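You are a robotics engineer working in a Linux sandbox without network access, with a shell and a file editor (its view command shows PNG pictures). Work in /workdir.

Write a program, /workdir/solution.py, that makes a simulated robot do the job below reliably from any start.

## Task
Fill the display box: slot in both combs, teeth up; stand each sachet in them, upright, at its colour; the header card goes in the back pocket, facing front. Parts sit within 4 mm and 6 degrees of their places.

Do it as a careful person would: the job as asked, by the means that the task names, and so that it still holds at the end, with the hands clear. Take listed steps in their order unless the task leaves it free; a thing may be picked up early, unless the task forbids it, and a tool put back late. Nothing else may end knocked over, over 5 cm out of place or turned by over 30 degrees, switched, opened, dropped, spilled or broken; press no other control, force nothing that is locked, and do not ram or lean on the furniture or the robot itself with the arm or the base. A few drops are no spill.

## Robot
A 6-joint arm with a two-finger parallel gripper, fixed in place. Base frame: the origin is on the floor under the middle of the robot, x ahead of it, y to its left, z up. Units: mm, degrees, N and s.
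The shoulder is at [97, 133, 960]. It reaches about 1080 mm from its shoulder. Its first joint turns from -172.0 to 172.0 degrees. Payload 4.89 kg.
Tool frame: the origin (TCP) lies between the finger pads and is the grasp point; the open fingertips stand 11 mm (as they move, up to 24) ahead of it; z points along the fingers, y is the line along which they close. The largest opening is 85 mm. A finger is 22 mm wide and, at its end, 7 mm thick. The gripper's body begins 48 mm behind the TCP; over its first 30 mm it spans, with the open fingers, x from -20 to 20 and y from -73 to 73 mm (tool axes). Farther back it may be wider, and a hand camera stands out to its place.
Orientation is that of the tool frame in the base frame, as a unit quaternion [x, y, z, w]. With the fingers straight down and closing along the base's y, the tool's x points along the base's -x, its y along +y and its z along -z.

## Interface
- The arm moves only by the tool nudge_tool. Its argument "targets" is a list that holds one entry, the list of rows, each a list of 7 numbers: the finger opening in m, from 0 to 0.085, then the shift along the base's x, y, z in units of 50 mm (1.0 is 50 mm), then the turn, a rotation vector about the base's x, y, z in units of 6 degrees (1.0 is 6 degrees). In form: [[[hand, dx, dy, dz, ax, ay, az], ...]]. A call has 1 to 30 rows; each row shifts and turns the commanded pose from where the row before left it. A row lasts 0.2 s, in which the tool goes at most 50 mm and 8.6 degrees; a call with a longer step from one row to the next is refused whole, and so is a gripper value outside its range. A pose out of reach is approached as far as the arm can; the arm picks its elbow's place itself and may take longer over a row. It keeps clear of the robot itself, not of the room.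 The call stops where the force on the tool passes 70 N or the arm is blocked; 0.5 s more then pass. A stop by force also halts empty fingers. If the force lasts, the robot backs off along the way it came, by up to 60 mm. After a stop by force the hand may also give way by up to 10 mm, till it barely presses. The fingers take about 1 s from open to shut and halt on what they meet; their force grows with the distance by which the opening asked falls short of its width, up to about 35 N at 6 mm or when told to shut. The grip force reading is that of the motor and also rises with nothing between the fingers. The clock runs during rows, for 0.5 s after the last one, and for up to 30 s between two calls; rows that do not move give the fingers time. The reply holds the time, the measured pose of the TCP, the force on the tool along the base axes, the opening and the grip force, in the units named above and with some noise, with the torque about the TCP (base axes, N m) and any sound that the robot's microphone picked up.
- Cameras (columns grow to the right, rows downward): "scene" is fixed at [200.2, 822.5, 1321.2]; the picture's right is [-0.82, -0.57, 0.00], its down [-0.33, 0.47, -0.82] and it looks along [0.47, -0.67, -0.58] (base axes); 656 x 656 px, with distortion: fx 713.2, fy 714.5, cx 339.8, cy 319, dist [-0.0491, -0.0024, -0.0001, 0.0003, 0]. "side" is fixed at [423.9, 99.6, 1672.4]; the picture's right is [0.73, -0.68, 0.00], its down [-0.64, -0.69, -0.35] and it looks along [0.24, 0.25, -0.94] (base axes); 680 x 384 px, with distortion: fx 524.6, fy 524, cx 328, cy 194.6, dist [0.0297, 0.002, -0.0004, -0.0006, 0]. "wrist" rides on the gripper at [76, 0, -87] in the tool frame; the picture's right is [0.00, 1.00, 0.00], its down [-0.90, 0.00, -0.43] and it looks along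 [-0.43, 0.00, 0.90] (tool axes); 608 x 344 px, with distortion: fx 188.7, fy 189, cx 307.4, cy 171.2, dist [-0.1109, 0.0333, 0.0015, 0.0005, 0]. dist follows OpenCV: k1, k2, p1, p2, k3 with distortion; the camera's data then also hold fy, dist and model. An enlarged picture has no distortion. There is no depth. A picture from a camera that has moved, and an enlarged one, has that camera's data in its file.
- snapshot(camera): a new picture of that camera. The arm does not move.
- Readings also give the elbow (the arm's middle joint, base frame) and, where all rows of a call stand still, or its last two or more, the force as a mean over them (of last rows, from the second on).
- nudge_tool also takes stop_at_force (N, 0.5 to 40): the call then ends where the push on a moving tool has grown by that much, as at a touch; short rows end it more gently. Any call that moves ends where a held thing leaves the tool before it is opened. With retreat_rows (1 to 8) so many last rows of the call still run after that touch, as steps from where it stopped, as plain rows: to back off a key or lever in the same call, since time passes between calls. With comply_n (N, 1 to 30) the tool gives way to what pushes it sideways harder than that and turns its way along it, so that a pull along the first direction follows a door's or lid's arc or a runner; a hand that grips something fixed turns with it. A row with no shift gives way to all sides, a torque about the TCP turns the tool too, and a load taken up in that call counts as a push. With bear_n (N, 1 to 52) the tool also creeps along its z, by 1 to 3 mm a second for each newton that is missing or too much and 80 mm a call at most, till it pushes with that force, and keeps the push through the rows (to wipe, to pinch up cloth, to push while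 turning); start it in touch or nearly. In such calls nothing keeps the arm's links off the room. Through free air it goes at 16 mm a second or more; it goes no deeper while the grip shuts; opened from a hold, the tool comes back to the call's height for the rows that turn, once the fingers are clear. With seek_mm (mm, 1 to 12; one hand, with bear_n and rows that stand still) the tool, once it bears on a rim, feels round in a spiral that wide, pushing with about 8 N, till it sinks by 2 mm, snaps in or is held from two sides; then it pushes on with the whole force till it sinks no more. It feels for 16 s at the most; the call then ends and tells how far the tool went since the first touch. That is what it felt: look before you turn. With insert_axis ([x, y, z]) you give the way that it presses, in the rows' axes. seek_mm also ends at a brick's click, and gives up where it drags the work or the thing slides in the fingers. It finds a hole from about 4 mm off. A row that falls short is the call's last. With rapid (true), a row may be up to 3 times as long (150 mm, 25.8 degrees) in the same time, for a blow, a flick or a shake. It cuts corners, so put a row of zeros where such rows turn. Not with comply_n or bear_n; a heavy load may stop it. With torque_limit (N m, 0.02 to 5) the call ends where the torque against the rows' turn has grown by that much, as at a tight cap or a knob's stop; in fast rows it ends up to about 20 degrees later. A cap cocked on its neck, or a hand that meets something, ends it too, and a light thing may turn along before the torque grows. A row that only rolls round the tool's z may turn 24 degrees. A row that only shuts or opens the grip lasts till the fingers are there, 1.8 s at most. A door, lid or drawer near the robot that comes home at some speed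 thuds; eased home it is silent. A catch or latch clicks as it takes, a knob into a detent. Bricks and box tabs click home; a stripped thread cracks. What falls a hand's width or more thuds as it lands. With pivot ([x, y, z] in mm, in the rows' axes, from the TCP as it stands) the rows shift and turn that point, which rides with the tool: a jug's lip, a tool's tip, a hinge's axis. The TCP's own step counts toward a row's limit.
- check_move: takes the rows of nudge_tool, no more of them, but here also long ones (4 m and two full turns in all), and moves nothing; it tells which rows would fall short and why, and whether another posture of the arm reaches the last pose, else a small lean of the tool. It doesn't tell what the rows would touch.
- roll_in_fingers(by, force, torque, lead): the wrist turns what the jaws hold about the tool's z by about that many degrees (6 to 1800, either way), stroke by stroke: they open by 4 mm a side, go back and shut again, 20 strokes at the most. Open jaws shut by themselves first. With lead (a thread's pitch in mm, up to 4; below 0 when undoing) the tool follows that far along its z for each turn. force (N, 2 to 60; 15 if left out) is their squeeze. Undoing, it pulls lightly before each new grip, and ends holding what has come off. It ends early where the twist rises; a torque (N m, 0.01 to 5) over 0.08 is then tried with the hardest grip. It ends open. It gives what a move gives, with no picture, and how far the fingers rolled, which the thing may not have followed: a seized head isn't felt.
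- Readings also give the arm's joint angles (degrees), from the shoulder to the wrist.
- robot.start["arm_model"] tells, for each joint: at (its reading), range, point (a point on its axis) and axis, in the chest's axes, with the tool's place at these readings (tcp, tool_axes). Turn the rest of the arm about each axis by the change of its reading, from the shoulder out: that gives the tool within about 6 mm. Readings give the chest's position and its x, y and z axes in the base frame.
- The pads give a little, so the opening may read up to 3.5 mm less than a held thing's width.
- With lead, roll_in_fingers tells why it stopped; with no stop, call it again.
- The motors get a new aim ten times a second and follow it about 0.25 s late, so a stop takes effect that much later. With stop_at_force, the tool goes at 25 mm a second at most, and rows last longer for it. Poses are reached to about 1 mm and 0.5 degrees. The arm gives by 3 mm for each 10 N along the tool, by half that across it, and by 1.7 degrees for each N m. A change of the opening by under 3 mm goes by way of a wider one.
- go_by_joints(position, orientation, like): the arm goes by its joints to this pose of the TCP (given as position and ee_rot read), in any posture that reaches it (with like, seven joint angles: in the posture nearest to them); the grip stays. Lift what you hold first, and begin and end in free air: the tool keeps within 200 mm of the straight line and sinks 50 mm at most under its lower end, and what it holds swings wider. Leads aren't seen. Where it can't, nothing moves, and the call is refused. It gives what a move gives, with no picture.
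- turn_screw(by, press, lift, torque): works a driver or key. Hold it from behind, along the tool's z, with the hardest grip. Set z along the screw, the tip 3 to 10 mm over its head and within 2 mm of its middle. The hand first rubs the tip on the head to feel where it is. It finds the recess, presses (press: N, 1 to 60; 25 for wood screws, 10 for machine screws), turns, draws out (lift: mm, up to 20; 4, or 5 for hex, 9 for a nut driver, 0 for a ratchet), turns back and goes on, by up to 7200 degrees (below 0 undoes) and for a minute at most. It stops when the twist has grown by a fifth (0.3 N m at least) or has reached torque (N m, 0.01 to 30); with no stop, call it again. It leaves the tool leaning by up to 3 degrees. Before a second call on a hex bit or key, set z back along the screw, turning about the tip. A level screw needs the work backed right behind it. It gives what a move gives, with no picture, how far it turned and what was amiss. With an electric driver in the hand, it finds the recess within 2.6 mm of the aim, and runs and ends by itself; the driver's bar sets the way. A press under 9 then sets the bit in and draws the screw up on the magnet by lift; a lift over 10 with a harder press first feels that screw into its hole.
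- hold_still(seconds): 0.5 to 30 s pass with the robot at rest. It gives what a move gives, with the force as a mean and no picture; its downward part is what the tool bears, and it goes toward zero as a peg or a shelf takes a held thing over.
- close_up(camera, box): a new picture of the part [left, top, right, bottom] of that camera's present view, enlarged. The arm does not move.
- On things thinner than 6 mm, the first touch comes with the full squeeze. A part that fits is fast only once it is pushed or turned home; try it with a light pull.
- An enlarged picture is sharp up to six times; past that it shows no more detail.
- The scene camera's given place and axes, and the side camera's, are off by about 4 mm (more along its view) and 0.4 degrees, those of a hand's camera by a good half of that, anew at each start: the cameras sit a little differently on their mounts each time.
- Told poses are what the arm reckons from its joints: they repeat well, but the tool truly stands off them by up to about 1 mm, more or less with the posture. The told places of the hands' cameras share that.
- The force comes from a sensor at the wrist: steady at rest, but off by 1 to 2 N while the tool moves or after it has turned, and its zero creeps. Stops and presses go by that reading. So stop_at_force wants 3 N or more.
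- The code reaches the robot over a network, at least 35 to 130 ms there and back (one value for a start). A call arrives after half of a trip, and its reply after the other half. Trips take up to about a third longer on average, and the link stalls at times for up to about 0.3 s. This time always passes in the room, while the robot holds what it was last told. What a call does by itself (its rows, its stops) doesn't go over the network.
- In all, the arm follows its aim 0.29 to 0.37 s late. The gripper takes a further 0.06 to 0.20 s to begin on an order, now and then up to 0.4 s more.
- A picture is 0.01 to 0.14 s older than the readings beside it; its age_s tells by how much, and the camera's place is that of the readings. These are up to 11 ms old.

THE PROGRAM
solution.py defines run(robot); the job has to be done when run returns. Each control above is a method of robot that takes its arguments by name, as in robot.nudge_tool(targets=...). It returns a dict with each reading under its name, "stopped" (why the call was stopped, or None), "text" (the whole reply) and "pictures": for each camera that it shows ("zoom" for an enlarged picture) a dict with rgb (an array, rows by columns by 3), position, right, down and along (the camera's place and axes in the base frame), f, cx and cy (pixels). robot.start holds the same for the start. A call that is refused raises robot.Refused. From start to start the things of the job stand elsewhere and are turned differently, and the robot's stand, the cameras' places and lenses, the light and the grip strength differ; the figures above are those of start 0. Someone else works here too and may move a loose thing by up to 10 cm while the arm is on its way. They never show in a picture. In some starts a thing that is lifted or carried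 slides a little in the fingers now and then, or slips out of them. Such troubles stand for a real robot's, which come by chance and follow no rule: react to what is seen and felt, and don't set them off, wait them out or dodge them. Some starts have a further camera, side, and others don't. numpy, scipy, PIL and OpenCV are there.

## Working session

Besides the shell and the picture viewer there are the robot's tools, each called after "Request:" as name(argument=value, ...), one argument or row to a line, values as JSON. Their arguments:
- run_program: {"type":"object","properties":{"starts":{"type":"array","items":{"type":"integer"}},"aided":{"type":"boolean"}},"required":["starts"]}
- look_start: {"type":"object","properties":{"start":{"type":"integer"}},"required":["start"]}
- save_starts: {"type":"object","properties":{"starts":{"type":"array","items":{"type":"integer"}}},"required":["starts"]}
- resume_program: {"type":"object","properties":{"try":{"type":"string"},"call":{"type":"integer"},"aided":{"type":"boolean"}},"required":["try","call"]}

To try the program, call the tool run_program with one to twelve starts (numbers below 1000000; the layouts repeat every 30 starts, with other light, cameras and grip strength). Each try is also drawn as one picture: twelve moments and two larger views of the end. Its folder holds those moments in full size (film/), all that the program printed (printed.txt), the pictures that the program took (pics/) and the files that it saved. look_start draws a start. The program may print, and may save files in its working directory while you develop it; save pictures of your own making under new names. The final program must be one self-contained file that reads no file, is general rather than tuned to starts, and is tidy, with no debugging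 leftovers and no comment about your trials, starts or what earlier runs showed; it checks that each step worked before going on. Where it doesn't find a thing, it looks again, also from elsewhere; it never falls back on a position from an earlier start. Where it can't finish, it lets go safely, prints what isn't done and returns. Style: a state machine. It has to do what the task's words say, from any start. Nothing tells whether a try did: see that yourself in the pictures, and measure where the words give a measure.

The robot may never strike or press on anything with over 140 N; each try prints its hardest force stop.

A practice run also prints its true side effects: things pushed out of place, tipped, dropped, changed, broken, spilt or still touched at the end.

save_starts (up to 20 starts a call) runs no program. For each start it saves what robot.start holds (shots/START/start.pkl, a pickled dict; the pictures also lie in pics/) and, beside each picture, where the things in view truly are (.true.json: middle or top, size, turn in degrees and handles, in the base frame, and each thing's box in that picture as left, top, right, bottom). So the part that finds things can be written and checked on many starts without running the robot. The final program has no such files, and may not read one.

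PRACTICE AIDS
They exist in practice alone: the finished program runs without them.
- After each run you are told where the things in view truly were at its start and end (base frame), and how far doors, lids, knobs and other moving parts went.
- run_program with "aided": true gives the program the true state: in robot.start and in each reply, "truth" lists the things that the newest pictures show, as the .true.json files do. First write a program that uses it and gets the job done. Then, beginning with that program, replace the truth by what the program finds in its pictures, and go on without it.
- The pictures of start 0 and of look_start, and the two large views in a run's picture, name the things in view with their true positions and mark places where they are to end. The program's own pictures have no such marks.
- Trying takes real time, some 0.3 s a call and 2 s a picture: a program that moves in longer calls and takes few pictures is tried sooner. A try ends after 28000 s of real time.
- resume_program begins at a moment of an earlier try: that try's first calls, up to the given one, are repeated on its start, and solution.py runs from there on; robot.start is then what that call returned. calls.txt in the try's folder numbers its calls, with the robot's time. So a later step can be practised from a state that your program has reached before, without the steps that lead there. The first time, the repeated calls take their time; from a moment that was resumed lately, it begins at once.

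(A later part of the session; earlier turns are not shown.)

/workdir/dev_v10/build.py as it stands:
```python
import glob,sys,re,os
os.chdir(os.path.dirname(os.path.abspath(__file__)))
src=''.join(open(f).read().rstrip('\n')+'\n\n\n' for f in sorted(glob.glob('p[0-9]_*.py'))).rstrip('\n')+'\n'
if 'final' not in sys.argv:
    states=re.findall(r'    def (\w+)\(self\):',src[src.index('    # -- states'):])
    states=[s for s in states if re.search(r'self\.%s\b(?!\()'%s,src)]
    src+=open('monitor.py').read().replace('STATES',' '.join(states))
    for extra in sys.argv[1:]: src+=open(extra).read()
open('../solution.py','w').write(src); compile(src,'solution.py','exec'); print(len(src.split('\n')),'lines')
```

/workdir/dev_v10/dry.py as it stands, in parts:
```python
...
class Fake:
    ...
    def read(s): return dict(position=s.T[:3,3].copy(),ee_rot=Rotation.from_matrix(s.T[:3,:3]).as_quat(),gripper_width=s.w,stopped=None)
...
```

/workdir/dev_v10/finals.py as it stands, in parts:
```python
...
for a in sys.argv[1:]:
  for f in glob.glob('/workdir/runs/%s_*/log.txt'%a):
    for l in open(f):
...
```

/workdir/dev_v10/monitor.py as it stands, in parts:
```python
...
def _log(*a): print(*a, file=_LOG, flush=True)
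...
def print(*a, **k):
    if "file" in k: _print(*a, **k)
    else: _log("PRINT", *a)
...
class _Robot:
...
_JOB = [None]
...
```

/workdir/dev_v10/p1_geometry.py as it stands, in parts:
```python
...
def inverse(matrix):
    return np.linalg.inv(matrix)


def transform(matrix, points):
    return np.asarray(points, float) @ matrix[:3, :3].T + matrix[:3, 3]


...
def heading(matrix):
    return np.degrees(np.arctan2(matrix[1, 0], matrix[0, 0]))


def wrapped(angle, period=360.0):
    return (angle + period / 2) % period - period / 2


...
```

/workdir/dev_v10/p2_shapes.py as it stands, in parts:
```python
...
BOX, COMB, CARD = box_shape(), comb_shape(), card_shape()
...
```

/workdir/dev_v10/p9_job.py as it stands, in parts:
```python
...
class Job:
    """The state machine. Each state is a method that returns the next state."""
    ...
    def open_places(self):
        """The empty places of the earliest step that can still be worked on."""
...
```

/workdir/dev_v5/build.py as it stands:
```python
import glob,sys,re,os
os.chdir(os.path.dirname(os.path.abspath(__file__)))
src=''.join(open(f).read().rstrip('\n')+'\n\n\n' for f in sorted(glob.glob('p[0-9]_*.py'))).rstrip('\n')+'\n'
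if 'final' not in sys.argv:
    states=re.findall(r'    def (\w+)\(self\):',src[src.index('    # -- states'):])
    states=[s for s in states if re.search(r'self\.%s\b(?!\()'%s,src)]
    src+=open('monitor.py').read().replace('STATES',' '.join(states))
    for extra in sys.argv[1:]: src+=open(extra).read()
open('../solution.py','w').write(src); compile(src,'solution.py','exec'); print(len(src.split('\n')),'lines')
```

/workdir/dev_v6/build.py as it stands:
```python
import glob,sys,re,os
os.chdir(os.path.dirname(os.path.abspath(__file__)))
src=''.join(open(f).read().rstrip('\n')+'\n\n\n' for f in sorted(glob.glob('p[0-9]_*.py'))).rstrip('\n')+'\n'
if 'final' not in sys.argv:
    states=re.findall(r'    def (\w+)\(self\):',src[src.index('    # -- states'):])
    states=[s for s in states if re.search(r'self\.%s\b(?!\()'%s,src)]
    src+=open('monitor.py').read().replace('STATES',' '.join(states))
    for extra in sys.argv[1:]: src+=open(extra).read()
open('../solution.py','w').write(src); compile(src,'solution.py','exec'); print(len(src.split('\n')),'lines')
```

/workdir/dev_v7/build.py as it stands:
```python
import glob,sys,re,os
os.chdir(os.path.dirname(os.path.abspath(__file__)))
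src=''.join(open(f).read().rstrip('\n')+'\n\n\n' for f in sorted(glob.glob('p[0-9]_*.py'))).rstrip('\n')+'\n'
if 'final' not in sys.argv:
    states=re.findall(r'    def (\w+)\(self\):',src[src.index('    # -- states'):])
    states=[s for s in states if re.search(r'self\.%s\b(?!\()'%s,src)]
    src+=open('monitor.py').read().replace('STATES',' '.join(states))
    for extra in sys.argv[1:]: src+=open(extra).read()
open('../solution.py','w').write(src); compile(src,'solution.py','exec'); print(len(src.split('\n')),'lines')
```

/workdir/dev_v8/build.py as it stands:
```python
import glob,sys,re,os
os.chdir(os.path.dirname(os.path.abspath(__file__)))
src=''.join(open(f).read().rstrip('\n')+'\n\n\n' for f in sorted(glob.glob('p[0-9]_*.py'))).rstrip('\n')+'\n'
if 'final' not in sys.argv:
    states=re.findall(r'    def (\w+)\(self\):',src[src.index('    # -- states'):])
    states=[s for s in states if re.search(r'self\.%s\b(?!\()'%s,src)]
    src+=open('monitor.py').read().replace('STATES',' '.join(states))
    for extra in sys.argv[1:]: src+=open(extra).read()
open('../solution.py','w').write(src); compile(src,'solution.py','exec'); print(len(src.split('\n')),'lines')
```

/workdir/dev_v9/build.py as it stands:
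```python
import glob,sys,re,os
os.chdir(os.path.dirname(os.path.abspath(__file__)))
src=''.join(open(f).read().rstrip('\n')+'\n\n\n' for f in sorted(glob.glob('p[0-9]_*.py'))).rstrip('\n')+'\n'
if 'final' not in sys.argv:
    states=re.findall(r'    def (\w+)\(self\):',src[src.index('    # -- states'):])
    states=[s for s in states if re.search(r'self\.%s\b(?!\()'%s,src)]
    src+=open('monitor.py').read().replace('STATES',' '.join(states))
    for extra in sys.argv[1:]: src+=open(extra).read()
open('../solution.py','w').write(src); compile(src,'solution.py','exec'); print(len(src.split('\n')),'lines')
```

View /workdir/pics/a.jpg

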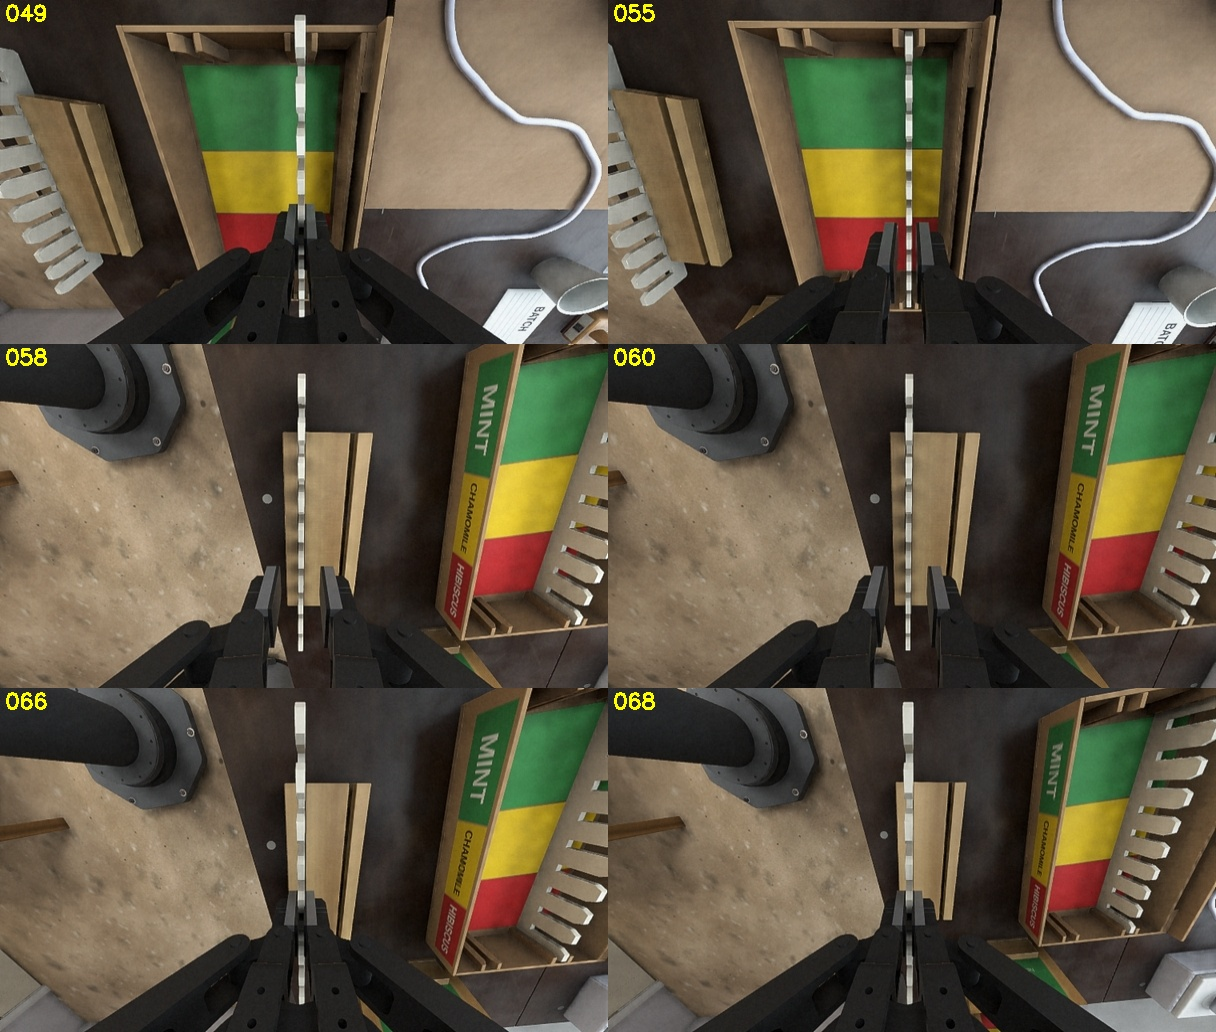

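```bash
cd /workdir; python3 - <<'E'
import glob,re,os
from collections import Counter
tot=0
for d in sorted(glob.glob('runs/0[1-4]*_start*')):
    s=open(d+'/solution.py').read() if os.path.exists(d+'/solution.py') else ''
    inj=bool(re.search(r'inject|DROP_AT|x_drop|dropped at|"dropped"|SHALLOW',s))
    if inj: continue
    p=d+'/log.txt' if os.path.exists(d+'/log.txt') else d+'/printed.txt'
    if not os.path.exists(p): continue
    tot+=1
    L=open(p).read().split('\n')
    ev=[l for l in L if re.search('left the tool|not between|slid in',l)]
    if ev: print(d[5:], ' | '.join(re.sub(r'PRINT |stopped in |; the commanded.*|the fingers|the ','',l)[:48] for l in ev[:3]))
print(tot)
E
```

```text
011_start16 grasp: header card is not between  |     #322 t493 n3 d[ 0.   0.  37.8] -> [628.2, 60 | recover: row 3: held thing left tool
012_start11 grasp: red sachet is not between 
012_start8     #117 t210 n3 d[ 0.  -0.  70.1] -> [567.3, 44 | grasp: row 3: held thing left tool
013_start10 lift: green sachet is not between  |     #108 t182 n6 d[ 0.2  0.1 88. ] -> [415.0, 52 | recover: row 3: held thing left tool
014_start4     #193 t351 n3 d[-0.1  0.  70.1] -> [584.9, 43 | lift: row 3: held thing left tool
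014_start43     #55 t101 n6 d[145.7  19.1  11.3] -> [762.8,  | carry: row 3: held thing left tool
015_start1 lift: yellow sachet is not between 
015_start73 comb slid in 
016_start46 lift: green sachet is not between  | lift: green sachet is not between 
017_start66 lift: red sachet is not between 
017_start68 lift: green sachet is not between 
017_start75 lift: comb is not between  | lift: red sachet is not between 
018_start66     #76 t128 n11 d[-195.   299.4   15.5] -> [739 | carry: row 11: held thing left tool
018_start75 lift: yellow sachet is not between 
018_start84 insert: comb is not between 
019_start104 lift: green sachet is not between  | lift: green sachet is not between 
020_start101 green sachet slid in 
028_start140 green sachet slid in 
028_start143 red sachet slid in 
028_start145 yellow sachet slid in  |     #133 t230 n30 d[ -0.   -0.  -58.7] -> [472.9 | put_back: row 3: held thing left tool
028_start151 lift: red sachet is not between 
029_start0 carry: held thing left tool | carry: held thing left tool | carry: held thing left tool
029_start13 carry: held thing left tool |     #53 t120 n6 d[-22.9  -9.9  37.4] -> [619.9,  | retrieve: row 3: held thing left tool
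029_start17 carry: held thing left tool | put_back: green sachet is not between  | carry: held thing left tool
029_start22 carry: held thing left tool | carry: held thing left tool | retrieve: green sachet is not between 
029_start25 carry: held thing left tool | carry: held thing left tool
029_start3 carry: held thing left tool
029_start6 carry: held thing left tool | carry: held thing left tool | carry: held thing left tool
029_start9 carry: held thing left tool
033_start155 header card slid in 
033_start158 lift: comb is not between 
034_start16 lift: yellow sachet is not between 
035_start121 lift: yellow sachet is not between 
035_start125     #133 t237 n8 d[220.7 -52.6  15.4] -> [842.1, | carry: row 8: held thing left tool
035_start46     #253 t417 n28 d[ 119.8 -194.9   67.4] -> [66 | carry: row 12: held thing left tool
035_start75 lift: green sachet is not between  | yellow sachet slid in  |     #156 t253 n30 d[  0.   -0.  -58.7] -> [561.6
036_start201 lift: green sachet is not between 
036_start203 lift: yellow sachet is not between 
036_start206 carry: comb is not between  | comb slid in 
036_start208 green sachet slid in  | put_back: row 3: held thing left tool
036_start209 lift: comb is not between 
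037_start206 lift: red sachet is not between 
038_start145     #62 t105 n3 d[-0.1  0.  -2.9] -> [709.4, 416 | insert: row 1: held thing left tool
038_start203 lift: comb is not between 
038_start208 grasp: red sachet is not between 
038_start46 red sachet slid in 
040_start215 green sachet slid in 
040_start219 carry: comb is not between 
040_start220 lift: green sachet is not between 
040_start221 insert: row 1: held thing left tool
189
```

```bash
cd /workdir/dev; cat x_drop.py; echo ------; cat monitor.py; echo ------; cat devlib.py
```

```text
# ---- experiment: let sachets fall on their way
DROP_AT = (2, 5, 7)
_dropped, _carries, _armed = set(), [0], [None]
_carry0 = Job.carry
def _carry(self):
    if self.part.shape is SACHET and self.place not in _dropped:
        _dropped.add(self.place); _carries[0] += 1
        if _carries[0] - 1 in DROP_AT:
            _armed[0] = np.random.default_rng(int(abs(self.box.pose[0, 3]) * 1000) + _carries[0]).uniform(0.0, 0.85)
    return _carry0(self)
_carry.__name__ = "carry"; Job.carry = _carry
_get0 = _Robot.__getattr__
def _get(s, name):
    call = _get0(s, name)
    def wrapped_call(**k):
        if name == "nudge_tool" and _armed[0] is not None:
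            rows = np.array(k["targets"][0]); at = int(_armed[0] * len(rows)); _armed[0] = None
            rows[at:, 0] = 0.010; _log("PRINT dropped at row", at, "of", len(rows))
            call(targets=[rows[:at + 3].tolist()])
            out = dict(call(targets=[[[0.0] + [0.0] * 6] * 3])); out["stopped"] = "the held thing left the tool"
            seen = {}
            for cam in ("scene", "wrist"):
                for t in s.r.snapshot(camera=cam)["truth"]:
                    if t["name"].endswith(" sachet") and (t.get("tilt", 9) > 6 or min(abs(t["centre"][2] - 764), abs(t["centre"][2] - 776)) > 1): seen[tuple(t["centre"])] = t
            for t in seen.values(): _log("FALLEN", {k: v for k, v in t.items() if k != "box"})
            return out
        return call(**k)
    return wrapped_call
_Robot.__getattr__ = _get
------


# ================================================================ development monitor
import pickle as _pk, time as _time, traceback as _tb
_LOG = open("log.txt", "w"); _SHOTS = []; _TRUTH = [None]; _STATE = ["start"]
np.set_printoptions(precision=1, suppress=True, linewidth=200)
def _log(*a): print(*a, file=_LOG, flush=True)
_print = print
def print(*a, **k):
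    if "file" in k: _print(*a, **k)
    else: _log("PRINT", *a)
_NAMES = {"comb": "card comb", "green sachet": "mint sachet", "yellow sachet": "chamomile sachet", "red sachet": "hibiscus sachet"}
def _true(body):
    c = transform(body.pose, body.shape.size * (0, 0, .5))
    T = [t for t in (_TRUTH[0] or []) if t["name"] == _NAMES.get(body.name.split(" in ")[0].replace("back ", "").replace("front ", ""), body.name) and "yaw" in t]
    if not T: return ""
    t = min(T, key=lambda t: norm(t["centre"] - c))
    return "err %s yaw %.1f tilt %s/%.1f" % ((c - t["centre"]) @ pose(rz=heading(body.pose))[:3, :3], wrapped(heading(body.pose) - t["yaw"], 180 if body.shape in (COMB, SACHET) else 360), t["tilt"], lean_of(body.pose))
class _Robot:
    def __init__(s, r): s.r = r; s.start = r.start; s.Refused = r.Refused; s.n = 0; s.last = r.start; _TRUTH[0] = r.start.get("truth"); s.seen = {}
    def __getattr__(s, name):
        def call(**k):
            out = getattr(s.r, name)(**k); s.n += 1
            if out.get("truth"): _TRUTH[0] = out["truth"]
            if name == "nudge_tool":
                s.last = out; rows = np.array(k["targets"][0])
                extra = [l for l in out["text"].split("\n") if l.split(":")[0] not in ("time_s", "position", "ee_rot", "contact_force", "torque", "gripper_width", "finger_force", "joint angles", "elbow", "chest position", "chest axes", "joints allow a turn about the tool's z of", "mean force")]
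                _log("    #%d t%.0f n%d d%s -> %s F%s T%s w%.1f q7 %.0f %s" % (s.n, out["time_s"], len(rows), rows[:, 1:4].sum(0) * 50, out["position"], out["contact_force"], out["torque"], out["gripper_width"], out["joint angles"][-1], " | ".join(e[:110] for e in extra)))
            if out.get("pictures"):
                for cam, pic in out["pictures"].items():
                    pic = dict(pic); pic["jpg"] = cv2.imencode(".jpg", pic.pop("rgb"), [cv2.IMWRITE_JPEG_QUALITY, 96, cv2.IMWRITE_JPEG_SAMPLING_FACTOR, cv2.IMWRITE_JPEG_SAMPLING_FACTOR_444])[1]
                    _SHOTS.append(dict(tag=_STATE[0], cam=k.get("camera"), pic=pic, p=s.last["position"], q=s.last["ee_rot"], w=s.last["gripper_width"], t=s.last["time_s"], truth=out.get("truth"), call=s.n, mount=_JOB[0].arm.mount.copy(),
                                       bodies=[(b.name.split(" in ")[0].replace("back ", "").replace("front ", ""), b.colour, b.pose.copy(), "arm" if b.holder is _JOB[0].arm else "box" if b.holder else None) for b in _JOB[0].bodies]))
                    _log("    #%d shot %d f %.0f" % (s.n, len(_SHOTS) - 1, pic["f"]))
            return out
        return call
_JOB = [None]
_fit = fit_edges
def fit_edges(body, views, others, searches, spread):
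    p0 = body.pose.copy(); a = _fit(body, views, others, searches, spread)
    _log("  fit %s v%d agree %.2f colour %.2f moved %s %s" % (body.name.split(" in ")[0].replace("back ", "").replace("front ", ""), len(views), a, colour_match(body, views, others), twist(inverse(p0) @ body.pose), _true(body)))
    return a
_choose = choose_grip
def choose_grip(*a):
    r = _choose(*a); _log("  grip", r and (r[0][:3, 3], Rotation.from_matrix((r[0] @ DOWN)[:3, :3]).as_euler("ZYX", degrees=True), r[1])); return r
_ff = find_fallen
def find_fallen(colour, guess, views, centre, radius, bodies):
    t = _time.process_time(); r = _ff(colour, guess, views, centre, radius, bodies); b = Body(colour + " sachet", SACHET, r[0], colour)
    if b: _log("PRINT found %.2f" % r[1], transform(b.pose, (0, 0, 40)), "yaw %.0f tilt %.0f lean %.0f z %s" % (heading(b.pose) % 180, np.degrees(np.arccos(b.pose[2, 2])), lean_of(b.pose), np.round([b.corners()[:, 2].min(), b.corners()[:, 2].max()])), _true(b), "cpu %.0f" % (_time.process_time() - t))
    else: _log("PRINT found nothing")
    _SHOTS[-1]["seek"] = (colour, centre, b.pose)
    return r
_cp = choose_rescue
def choose_rescue(*a):
    t = _time.process_time(); r = _cp(*a); _log("PRINT rescue", r and "open %.0f at %s tilt %.0f/%.0f slot %s" % (r[0].opening, r[1][:3, 3], tilt_of(a[0].pose @ r[1]), tilt_of(r[2] @ r[3] @ r[1]), r[2][:2, 3]), "cpu %.0f" % (_time.process_time() - t)); return r
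def _wrap(name):
    f = getattr(Job, name)
    def g(self):
        _STATE[0] = name + (" " + self.part.name if self.part else "")
        _log("STATE", _STATE[0], "|", self.place and self.place.name, "cpu %.0f" % _time.process_time())
        r = f(self)
        if name == "calibrate_camera": _log("  mount", np.round(self.arm.mount, 2).tolist())
        return r
    g.__name__ = name; setattr(Job, name, g)
for _n in "STATES".split(): _wrap(_n)
_move = Arm.move
def _mv(self, *targets, **k):
    r = _move(self, *targets, **k)
    if targets and not r: _log("      miss", twist(inverse(targets[-1]) @ self.pose)[:3], np.round(twist(inverse(targets[-1]) @ self.pose)[3:], 2).tolist())
    return r
Arm.move = _mv
def _judge(job):
    if not _TRUTH[0] or not job.box: return
    T = {}
    for cam in ("scene", "wrist"):
        for t in job.robot.snapshot(camera=cam)["truth"]: T[t["name"], tuple(np.round(t["centre"]))] = t
    b = [t for t in T.values() if t["name"] == "display box"][0]
    B = pose(*b["centre"][:2], 720, rz=b["yaw"]); worst = [0, 0]; bad = []
    for p in job.places:
        name = _NAMES.get(p.name.split(" in ")[0].replace("back ", "").replace("front ", ""), p.name)
        c = transform(B @ p.local, p.shape.size * (0, 0, .5)); ts = [t for t in T.values() if t["name"] == name]
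        if not ts: bad.append(p.name + " unseen"); continue
        t = min(ts, key=lambda t: norm(t["centre"] - c)); e = (t["centre"] - c) @ (B @ p.local)[:3, :3]
        yaw = wrapped(t.get("yaw", 0) - heading(B @ p.local), 360 if p.shape is CARD else 180)
        _log("  final", p.name, e, "tilt", t["tilt"], "yaw %.1f" % yaw)
        worst = np.maximum(worst, [norm(e), np.hypot(t["tilt"], yaw)])
        if norm(e) > 4 or np.hypot(t["tilt"], yaw) > 6: bad.append("%s %s %s/%.0f" % (p.name, e, t["tilt"], yaw))
    _log("TRUE", "BAD" if bad else "ok", worst, bad)
def run(robot):
    _JOB[0] = Job(_Robot(robot))
    try: _JOB[0].run(); _judge(_JOB[0])
    except Exception: _log(_tb.format_exc()); _print(_tb.format_exc()[-600:])
    finally: _pk.dump(dict(shots=_SHOTS), open("shots.pkl", "wb"))
------
import pickle, glob, sys, time, os
D=os.path.dirname(os.path.abspath(__file__))
for f in sorted(glob.glob(D+'/p[0-9]_*.py')): exec(compile(open(f).read(), f, 'exec'))
np.set_printoptions(precision=2, suppress=True, linewidth=170)
def tile(ims, n):
    h=max(i.shape[0] for i in ims)+4; w=max(i.shape[1] for i in ims)+4
    o=np.zeros(((len(ims)+n-1)//n*h,n*w,3),np.uint8)
    for k,i in enumerate(ims): o[k//n*h:k//n*h+i.shape[0],k%n*w:k%n*w+i.shape[1]]=i
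    return o
def save(ims, n, name='a'): cv2.imwrite('/workdir/pics/%s.jpg'%name, tile(ims,n), [cv2.IMWRITE_JPEG_QUALITY,90])
def tool_of(s):
    T=pose(*s['p']); T[:3,:3]=Rotation.from_quat(s['q']).as_matrix(); return T
def view_of(s, mount):
    if s.get('cam','wrist')!='wrist': return View(s['pic'])
    return View(s['pic'], mount, Body('hand', hand_shape(s.get('w',85)), tool_of(s)))
def draw(view, bodies, others=(), sc=1.5, text='', gamma=0.7):
    im=(255*(view.rgb[...,::-1]/255)**gamma).astype(np.uint8); im=cv2.resize(im,None,fx=sc,fy=sc,interpolation=cv2.INTER_CUBIC)
    for t in [t for b in bodies for t in traces_of(b,[view],[*bodies,*others])]:
        o,s=t.nearest_edges(1.5)
        for p,oo,ss in zip(t.pixels,o,s):
            cv2.circle(im,tuple(np.round(((p+0.5)*sc-0.5)*8).astype(int)),8,(255,255,0) if abs(oo)<1 and ss>0.35 else (255,0,255),-1,cv2.LINE_AA,3)
    cv2.putText(im,text,(5,18),0,0.55,(0,255,255),1,cv2.LINE_AA)
    return im
def bodies_of(truth):
    out=[]
    for t in truth:
        n=t['name']
        if 'yaw' not in t: continue
        sh={'display box':BOX,'card comb':COMB,'header card':CARD}.get(n); yaw=t['yaw']; col=None
        if n.endswith(' sachet'): sh=SACHET; col={'mint':'green','chamomile':'yellow','hibiscus':'red'}[n.split()[0]]
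        if sh is None: continue
        z=720 if n.endswith(('rack','box')) else t['centre'][2]-sh.size[2]/2
        out.append(Body(n,sh,pose(*t['centre'][:2],z,0,0,yaw),col))
    return out
def load(run):
    S=pickle.load(open('/workdir/runs/%s/shots.pkl'%run,'rb'))['shots']
    for s in S:
        if 'jpg' in s['pic']: s['pic']['rgb']=cv2.imdecode(s['pic']['jpg'],1)
    return S
def believed(s):
    out=[]
    for n,c,p,h in s['bodies']:
        sh={'display box':BOX,'comb':COMB,'header card':CARD}.get(n,SACHET); b=Body(n,sh,p.copy(),c); b.h=h; out.append(b)
    return out
NAMES={"comb": "card comb", "green sachet": "mint sachet", "yellow sachet": "chamomile sachet", "red sachet": "hibiscus sachet"}
def true_of(b,truth):
    c=transform(b.pose,b.shape.size*(0,0,.5)); T=[t for t in truth if t['name']==NAMES.get(b.name,b.name) and 'yaw' in t]
    if not T: return np.full(3,np.nan),np.nan,np.nan
    t=min(T,key=lambda t:norm(t['centre']-c))
    return (c-t['centre'])@pose(rz=heading(b.pose))[:3,:3], wrapped(heading(b.pose)-t['yaw'],180), t['tilt']
LAST=[0]; _fe=fit_edges
def fit_edges(*a): LAST[0]=_fe(*a); return LAST[0]
def runs(n): return sorted((r[14:] for r in glob.glob('/workdir/runs/%s_start*'%n)),key=lambda r:int(r.split('start')[1]))
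```

```bash
cd /workdir/dev; cat p3_fit.py; sed -n 40,68p p1_geometry.py
```

```text
# ---------------------------------------------------------------- measuring in pictures

def lens_matrix(picture):
    return np.array([[picture["f"], 0, picture["cx"]], [0, picture["fy"], picture["cy"]], [0, 0, 1]], float)


class View:
    """An undistorted picture. mount is the camera's six-number offset from its told pose."""

    def __init__(self, picture, mount=None, hand=None):
        self.rgb = np.asarray(picture["rgb"], np.float32)
        self.f, self.centre = picture["f"], np.array([picture["cx"], picture["cy"]])
        if "dist" in picture:
            self.rgb = cv2.undistort(self.rgb, lens_matrix(picture), np.array(picture["dist"], float), None,
                                     lens_matrix(dict(picture, fy=self.f)))
        axes = np.array([picture["right"], picture["down"], picture["along"]], float).T
        self.told = pose(*picture["position"])
        self.told[:3, :3] = Rotation.from_matrix(axes).as_matrix()
        self.mount = np.zeros(6) if mount is None else mount
        self.hand = hand

    @property
    def pose(self):
        return self.told @ pose(*self.mount)

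    def project(self, points, camera=None):
        local = transform(inverse(self.pose if camera is None else camera), points)
        return self.centre + self.f * local[..., :2] / np.maximum(local[..., 2:], 1.0)

    def shows(self, points, bodies, own=None, border=3):
        """Which points of the body own lie in the picture, hidden neither by a body nor by the hand."""
        pixels = self.project(points)
        seen = np.all((pixels >= border) & (pixels < np.array(self.rgb.shape[1::-1]) - border), axis=1)
        for body in [*bodies, *([self.hand] if self.hand else [])]:
            back = inverse(body.pose)
            starts = transform(back, points[seen])[:, None]
            rays = transform(back, self.pose[:3, 3]) - starts
            rays[rays == 0] = 1e-9
            margin = (0.0 if body is own else body.shape.play) - 0.1
            low = (body.shape.blocks[:, 0] - margin - starts) / rays
            high = (body.shape.blocks[:, 1] + margin - starts) / rays
            enter, leave = np.minimum(low, high).max(axis=2), np.maximum(low, high).min(axis=2)
            seen[seen] = ~np.any((np.maximum(enter, 0.002) < leave) & (enter < 0.9), axis=1)
        return seen

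    def sample(self, image, pixels):
        pixels = np.asarray(pixels, np.float32)
        return cv2.remap(image, pixels[..., 0], pixels[..., 1], cv2.INTER_LINEAR, borderMode=cv2.BORDER_REPLICATE)

    @cached_property
    def colours(self):
        return colour_maps(self.rgb)

    @cached_property
    def uncovered(self):
        """One where the picture shows the room, zero on the hand and on the border."""
        height, width = self.rgb.shape[:2]
        pixels = grid(np.linspace(0, width - 1, 80), np.linspace(0, height - 1, 60), 0)
        rays = np.c_[(pixels[:, :2] - self.centre) / self.f, np.ones(len(pixels))]
        seen = self.shows(transform(self.pose, 300 * rays), []).reshape(80, 60).T
        return cv2.resize(seen.astype(np.float32), (width, height), interpolation=cv2.INTER_NEAREST)


class Trace:
    """The visible edge points of a body in one view, and the contrast across each."""

    STEP = 0.5

    def __init__(self, view, body, others):
        self.view = view
        points = transform(body.pose, body.shape.points)
        tangents, lighter = body.shape.tangents @ body.pose[:3, :3].T, body.shape.lighter @ body.pose[:3, :3].T
        pixels = view.project(points)
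        along = view.project(points + tangents) - pixels
        length = np.linalg.norm(along, axis=1)
        scale = view.f / np.linalg.norm(points - view.pose[:3, 3], axis=1)
        self.seen = view.shows(points, {body, *others}, body) & (length > 0.15 * scale)
        self.points, self.pixels = points[self.seen], pixels[self.seen]
        self.along = along[self.seen] / length[self.seen, None]
        self.across = self.along[:, ::-1] * (1, -1)
        towards = view.project(self.points + 0.1 * lighter[self.seen]) - self.pixels
        self.polarity = np.sign(np.round(np.sum(towards * self.across, axis=1), 3))

    def scan(self, reach):
        """Measure the contrast up to reach pixels to either side of each point."""
        self.half = int(np.ceil(reach / self.STEP)) + 2
        offsets = np.arange(-self.half - 6, self.half + 7) * self.STEP
        line = self.pixels[:, None] + offsets[:, None] * self.across[:, None]
        profile = np.mean([self.view.sample(self.view.rgb, line + k * self.along[:, None])
                           for k in (-2, -1, 0, 1, 2)], axis=0)
        slope = gaussian_filter1d(profile, 0.7 / self.STEP, axis=1, order=1)[:, 6:-6] / self.STEP
        level = gaussian_filter1d(profile.mean(axis=2), 2 / self.STEP, axis=1)[:, 6:-6]
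        self.slope = np.linalg.norm(slope, axis=2)
        contrast = self.slope / (level + 25)
        wrong_way = self.polarity[:, None] * slope.sum(axis=2) < 0
        self.strength = np.where(wrong_way, 0.3, 1.0) * contrast ** 2 / (contrast ** 2 + 0.07 ** 2)
        self.peaks = np.zeros(self.slope.shape, bool)
        self.peaks[:, 1:-1] = (self.slope[:, 1:-1] >= self.slope[:, :-2]) & (self.slope[:, 1:-1] > self.slope[:, 2:])

    def nearest_edges(self, reach):
        """The offset in pixels and the strength of the best edge near each point."""
        self.scan(reach)
        offsets = np.arange(-self.half, self.half + 1) * self.STEP
        merit = self.peaks * self.strength * np.exp(-0.5 * (offsets / (0.7 * reach)) ** 2)
        rows, best = np.arange(len(merit)), np.clip(merit.argmax(axis=1), 1, 2 * self.half - 1)
        before, peak, after = (self.slope[rows, best + k] for k in (-1, 0, 1))
        fraction = np.clip(0.5 * (before - after) / np.minimum(before - 2 * peak + after, -1e-6), -0.5, 0.5)
        return offsets[best] + fraction * self.STEP, (self.peaks * self.strength)[rows, best]

    def sensitivity(self, frame):
        """Pixels across each edge for a unit of each of the six motions of a frame."""
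        arms = self.points - frame[:3, 3]
        motions = [*frame[:3, :3].T, *(np.radians(np.cross(axis, arms)) for axis in frame[:3, :3].T)]
        return np.stack([np.sum((self.view.project(self.points + 0.1 * motion) - self.pixels) * self.across, axis=1)
                         for motion in motions], axis=1) / 0.1


def traces_of(body, views, others):
    traces = [Trace(view, body, others) for view in views]
    return [trace for trace in traces if len(trace.points) >= 4]


def search_edges(body, views, others, spans, frame):
    """Try the motions of the frame within spans on a grid; move the body by the best one."""
    traces = traces_of(body, views, others)
    if not traces:
        return
    spans = np.array(spans, float)
    gains = np.concatenate([trace.sensitivity(frame) for trace in traces])
    sweep = spans * np.sqrt(np.mean(gains ** 2, axis=0))
    step = 0.6
    while np.prod(2 * np.ceil(sweep / step) + 1) * len(gains) > 1.5e7:
        step *= 1.15
    axes = [np.linspace(-span, span, 2 * int(np.ceil(pixels / step)) + 1) for span, pixels in zip(spans, sweep)]
    motions = np.stack(np.meshgrid(*axes, indexing="ij"), axis=-1).reshape(-1, 6).astype(np.float32)
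    for trace in traces:
        trace.scan(min(150.0, (np.abs(gains) @ spans).max()) + 2)
    ridges = np.concatenate([trace.peaks * trace.strength for trace in traces])
    ridges = maximum_filter1d(ridges, 1 + 2 * int(step / Trace.STEP), axis=1)
    ridges = gaussian_filter1d(ridges, max(0.6, 0.5 * step) / Trace.STEP, axis=1).astype(np.float32)
    half = traces[0].half
    score = np.zeros(len(motions), np.float32)
    for ridge, gain in zip(ridges, (gains / Trace.STEP).astype(np.float32)):
        score += ridge.take((motions @ gain + (half + 0.5)).astype(np.int32), mode="clip")
    score *= 1 - 0.02 * np.sum((motions / np.maximum(spans, 1e-6)) ** 2, axis=1)
    body.pose = frame @ pose(*motions[score.argmax()]) @ inverse(frame) @ body.pose


def fit_edges(body, views, others, searches, spread):
    """Move the body onto its edges; return the share of them that agree, along the axis where it is least.

    searches lists the spans of coarse searches, and spread how far each of the six motions
    is expected to go. Both are in the body's axes, about the middle of its top.
    """
    offset = pose(z=body.shape.size[2])
    start = body.pose @ offset
    for spans in searches:
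        search_edges(body, views, others, spans, body.pose @ offset)
    stiffness = 1 / np.maximum(spread, 1e-3) ** 2
    for reach in (2.5, 2.0, 1.5, 1.5):
        traces = traces_of(body, views, others)
        if not traces:
            return 0.0
        frame = body.pose @ offset
        gains = np.concatenate([trace.sensitivity(frame) for trace in traces])
        offsets, strengths = np.concatenate([trace.nearest_edges(reach) for trace in traces], axis=1)
        gone, motion = twist(inverse(start) @ frame), np.zeros(6)
        for _ in range(5):
            weights = strengths / (1 + ((offsets - gains @ motion) / (0.35 * reach)) ** 2)
            weighted = gains.T * weights
            motion = np.linalg.solve(weighted @ gains + np.diag(stiffness), weighted @ offsets - stiffness * gone)
        body.pose = frame @ pose(*motion) @ inverse(offset)
    agree = (np.abs(offsets - gains @ motion) < 1.0) & (strengths > 0.35)
    votes = gains[:, :3] ** 2 / np.sum(gains[:, :3] ** 2, axis=1, keepdims=True)
    return float(np.min((agree @ votes + 4 * agree.mean()) / (votes.sum(axis=0) + 4)))


def calibrate(box, views, least):
    """Find the hand camera's offset, and the box's pose, from views of the box, at least so many of which must fit."""
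    mount = views[0].mount
    matches = []
    for view in views:
        seen = Body(box.name, BOX, box.pose, box.colour)
        if fit_edges(seen, [view], [], [(16, 16, 0, 0, 0, 2.5), (2, 2, 7, 0, 0, 0)], (9, 9, 5, 0.6, 0.6, 3)) < 0.6:
            continue
        trace = Trace(view, seen, [])
        offsets, strengths = trace.nearest_edges(1.5)
        matches.append((view, transform(inverse(seen.pose), trace.points), trace.across,
                        trace.pixels + offsets[:, None] * trace.across, np.sqrt(strengths)))
    if len(matches) < least:
        return False
    start = box.pose
    spread = np.r_[2.5, 2.5, 2.5, 0.25, 0.25, 0.25, 20, 20, 10, 5, np.tile([0.3, 0.3, 0.3, 0.05, 0.05, 0.05], len(matches))]

    def box_pose(values):
        return start @ pose(*values[6:9], 0, 0, values[9])

    def misfits(values):
        parts = [values / spread]
        for (view, points, across, pixels, weights), play in zip(matches, values[10:].reshape(-1, 6)):
            camera = view.told @ pose(*values[:6]) @ pose(*play)
            off = np.sum((view.project(transform(box_pose(values), points), camera) - pixels) * across, axis=1)
            parts.append(weights * np.sign(off) * np.sqrt(2 * np.hypot(1, off / 0.5) - 2) * 0.5)
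        return np.concatenate(parts)

    values = least_squares(misfits, np.zeros(len(spread)), x_scale=spread, diff_step=1e-4).x
    if np.abs(values / spread).max() > 5:
        return False
    mount[:] = values[:6]
    box.pose = box_pose(values)
    return True


    return np.asarray(points, float) @ matrix[:3, :3].T + matrix[:3, 3]


def shifted(matrix, shift):
    """The pose moved by a vector of the base frame."""
    return pose(*shift) @ matrix


def turned(matrix, pivot, turn):
    """The pose turned about a point by a rotation vector, both of the base frame."""
    return pose(*pivot, *turn) @ pose(*-pivot) @ matrix


def heading(matrix):
    return np.degrees(np.arctan2(matrix[1, 0], matrix[0, 0]))


def wrapped(angle, period=360.0):
    return (angle + period / 2) % period - period / 2


def norm(vector):
    return float(np.linalg.norm(vector))


def grid(xs, ys, zs):
    return np.stack(np.meshgrid(xs, ys, zs, indexing="ij"), axis=-1).reshape(-1, 3).astype(float)
```

```bash
cd /workdir/dev; cat > x_comb.py <<'E'

# ---- experiment (inject): let a comb fall on its way, and stop once the combs are dealt with
_carries, _armed = [0], [None]
_carry0 = Job.carry
def _carry(self):
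    rng = np.random.default_rng(int(abs(self.robot.start["pictures"]["scene"]["position"][0]) * 100) + SALT)
    which, at = rng.integers(2), rng.uniform(0.0, 0.9)
    if self.part.shape is COMB and _carries[0] == which: _armed[0] = at
    _carries[0] += 1
    return _carry0(self)
_carry.__name__ = "carry"; Job.carry = _carry
SALT = 0
_get0 = _Robot.__getattr__
def _get(s, name):
    call = _get0(s, name)
    def wrapped_call(**k):
        if name == "nudge_tool" and _armed[0] is not None:
            rows = np.array(k["targets"][0]); at = int(_armed[0] * len(rows)); _armed[0] = None
            rows[at:, 0] = 0.008; _log("PRINT dropped at row", at, "of", len(rows))
            call(targets=[rows[:at + 3].tolist()])
            out = dict(call(targets=[[[0.0] + [0.0] * 6] * 3])); out["stopped"] = "the held thing left the tool"
            _tell(s)
            return out
        return call(**k)
    return wrapped_call
def _tell(s):
    seen, B = {}, _JOB[0].box.pose
    for cam in ("scene", "wrist"):
        for t in s.r.snapshot(camera=cam)["truth"]:
            if t["name"] == "card comb": seen[tuple(t["centre"])] = t
    for t in seen.values(): _log("FALLEN", transform(inverse(B), t["centre"]), "yaw %.0f" % wrapped(t.get("yaw", 0) - heading(B), 180), {k: v for k, v in t.items() if k not in ("box", "name", "centre")})
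_Robot.__getattr__ = _get
_choose0, _survey0 = Job.choose, Job.survey
def _choose1(self):
    if _carries[0] and not any(p.shape is COMB for p in self.open_places()): _tell(self.robot); _log("PRINT combs", [p.name for p in self.filled]); return None
    return _choose0(self)
def _survey1(self):
    if _carries[0]: _tell(self.robot); _log("PRINT gave up", [p.name for p in self.filled]); return None
    return _survey0(self)
_choose1.__name__ = "choose"; _survey1.__name__ = "survey"; Job.choose = _choose1; Job.survey = _survey1
def _judge(job): pass
E
python3 build.py x_comb.py
```

```text
1936 lines
```

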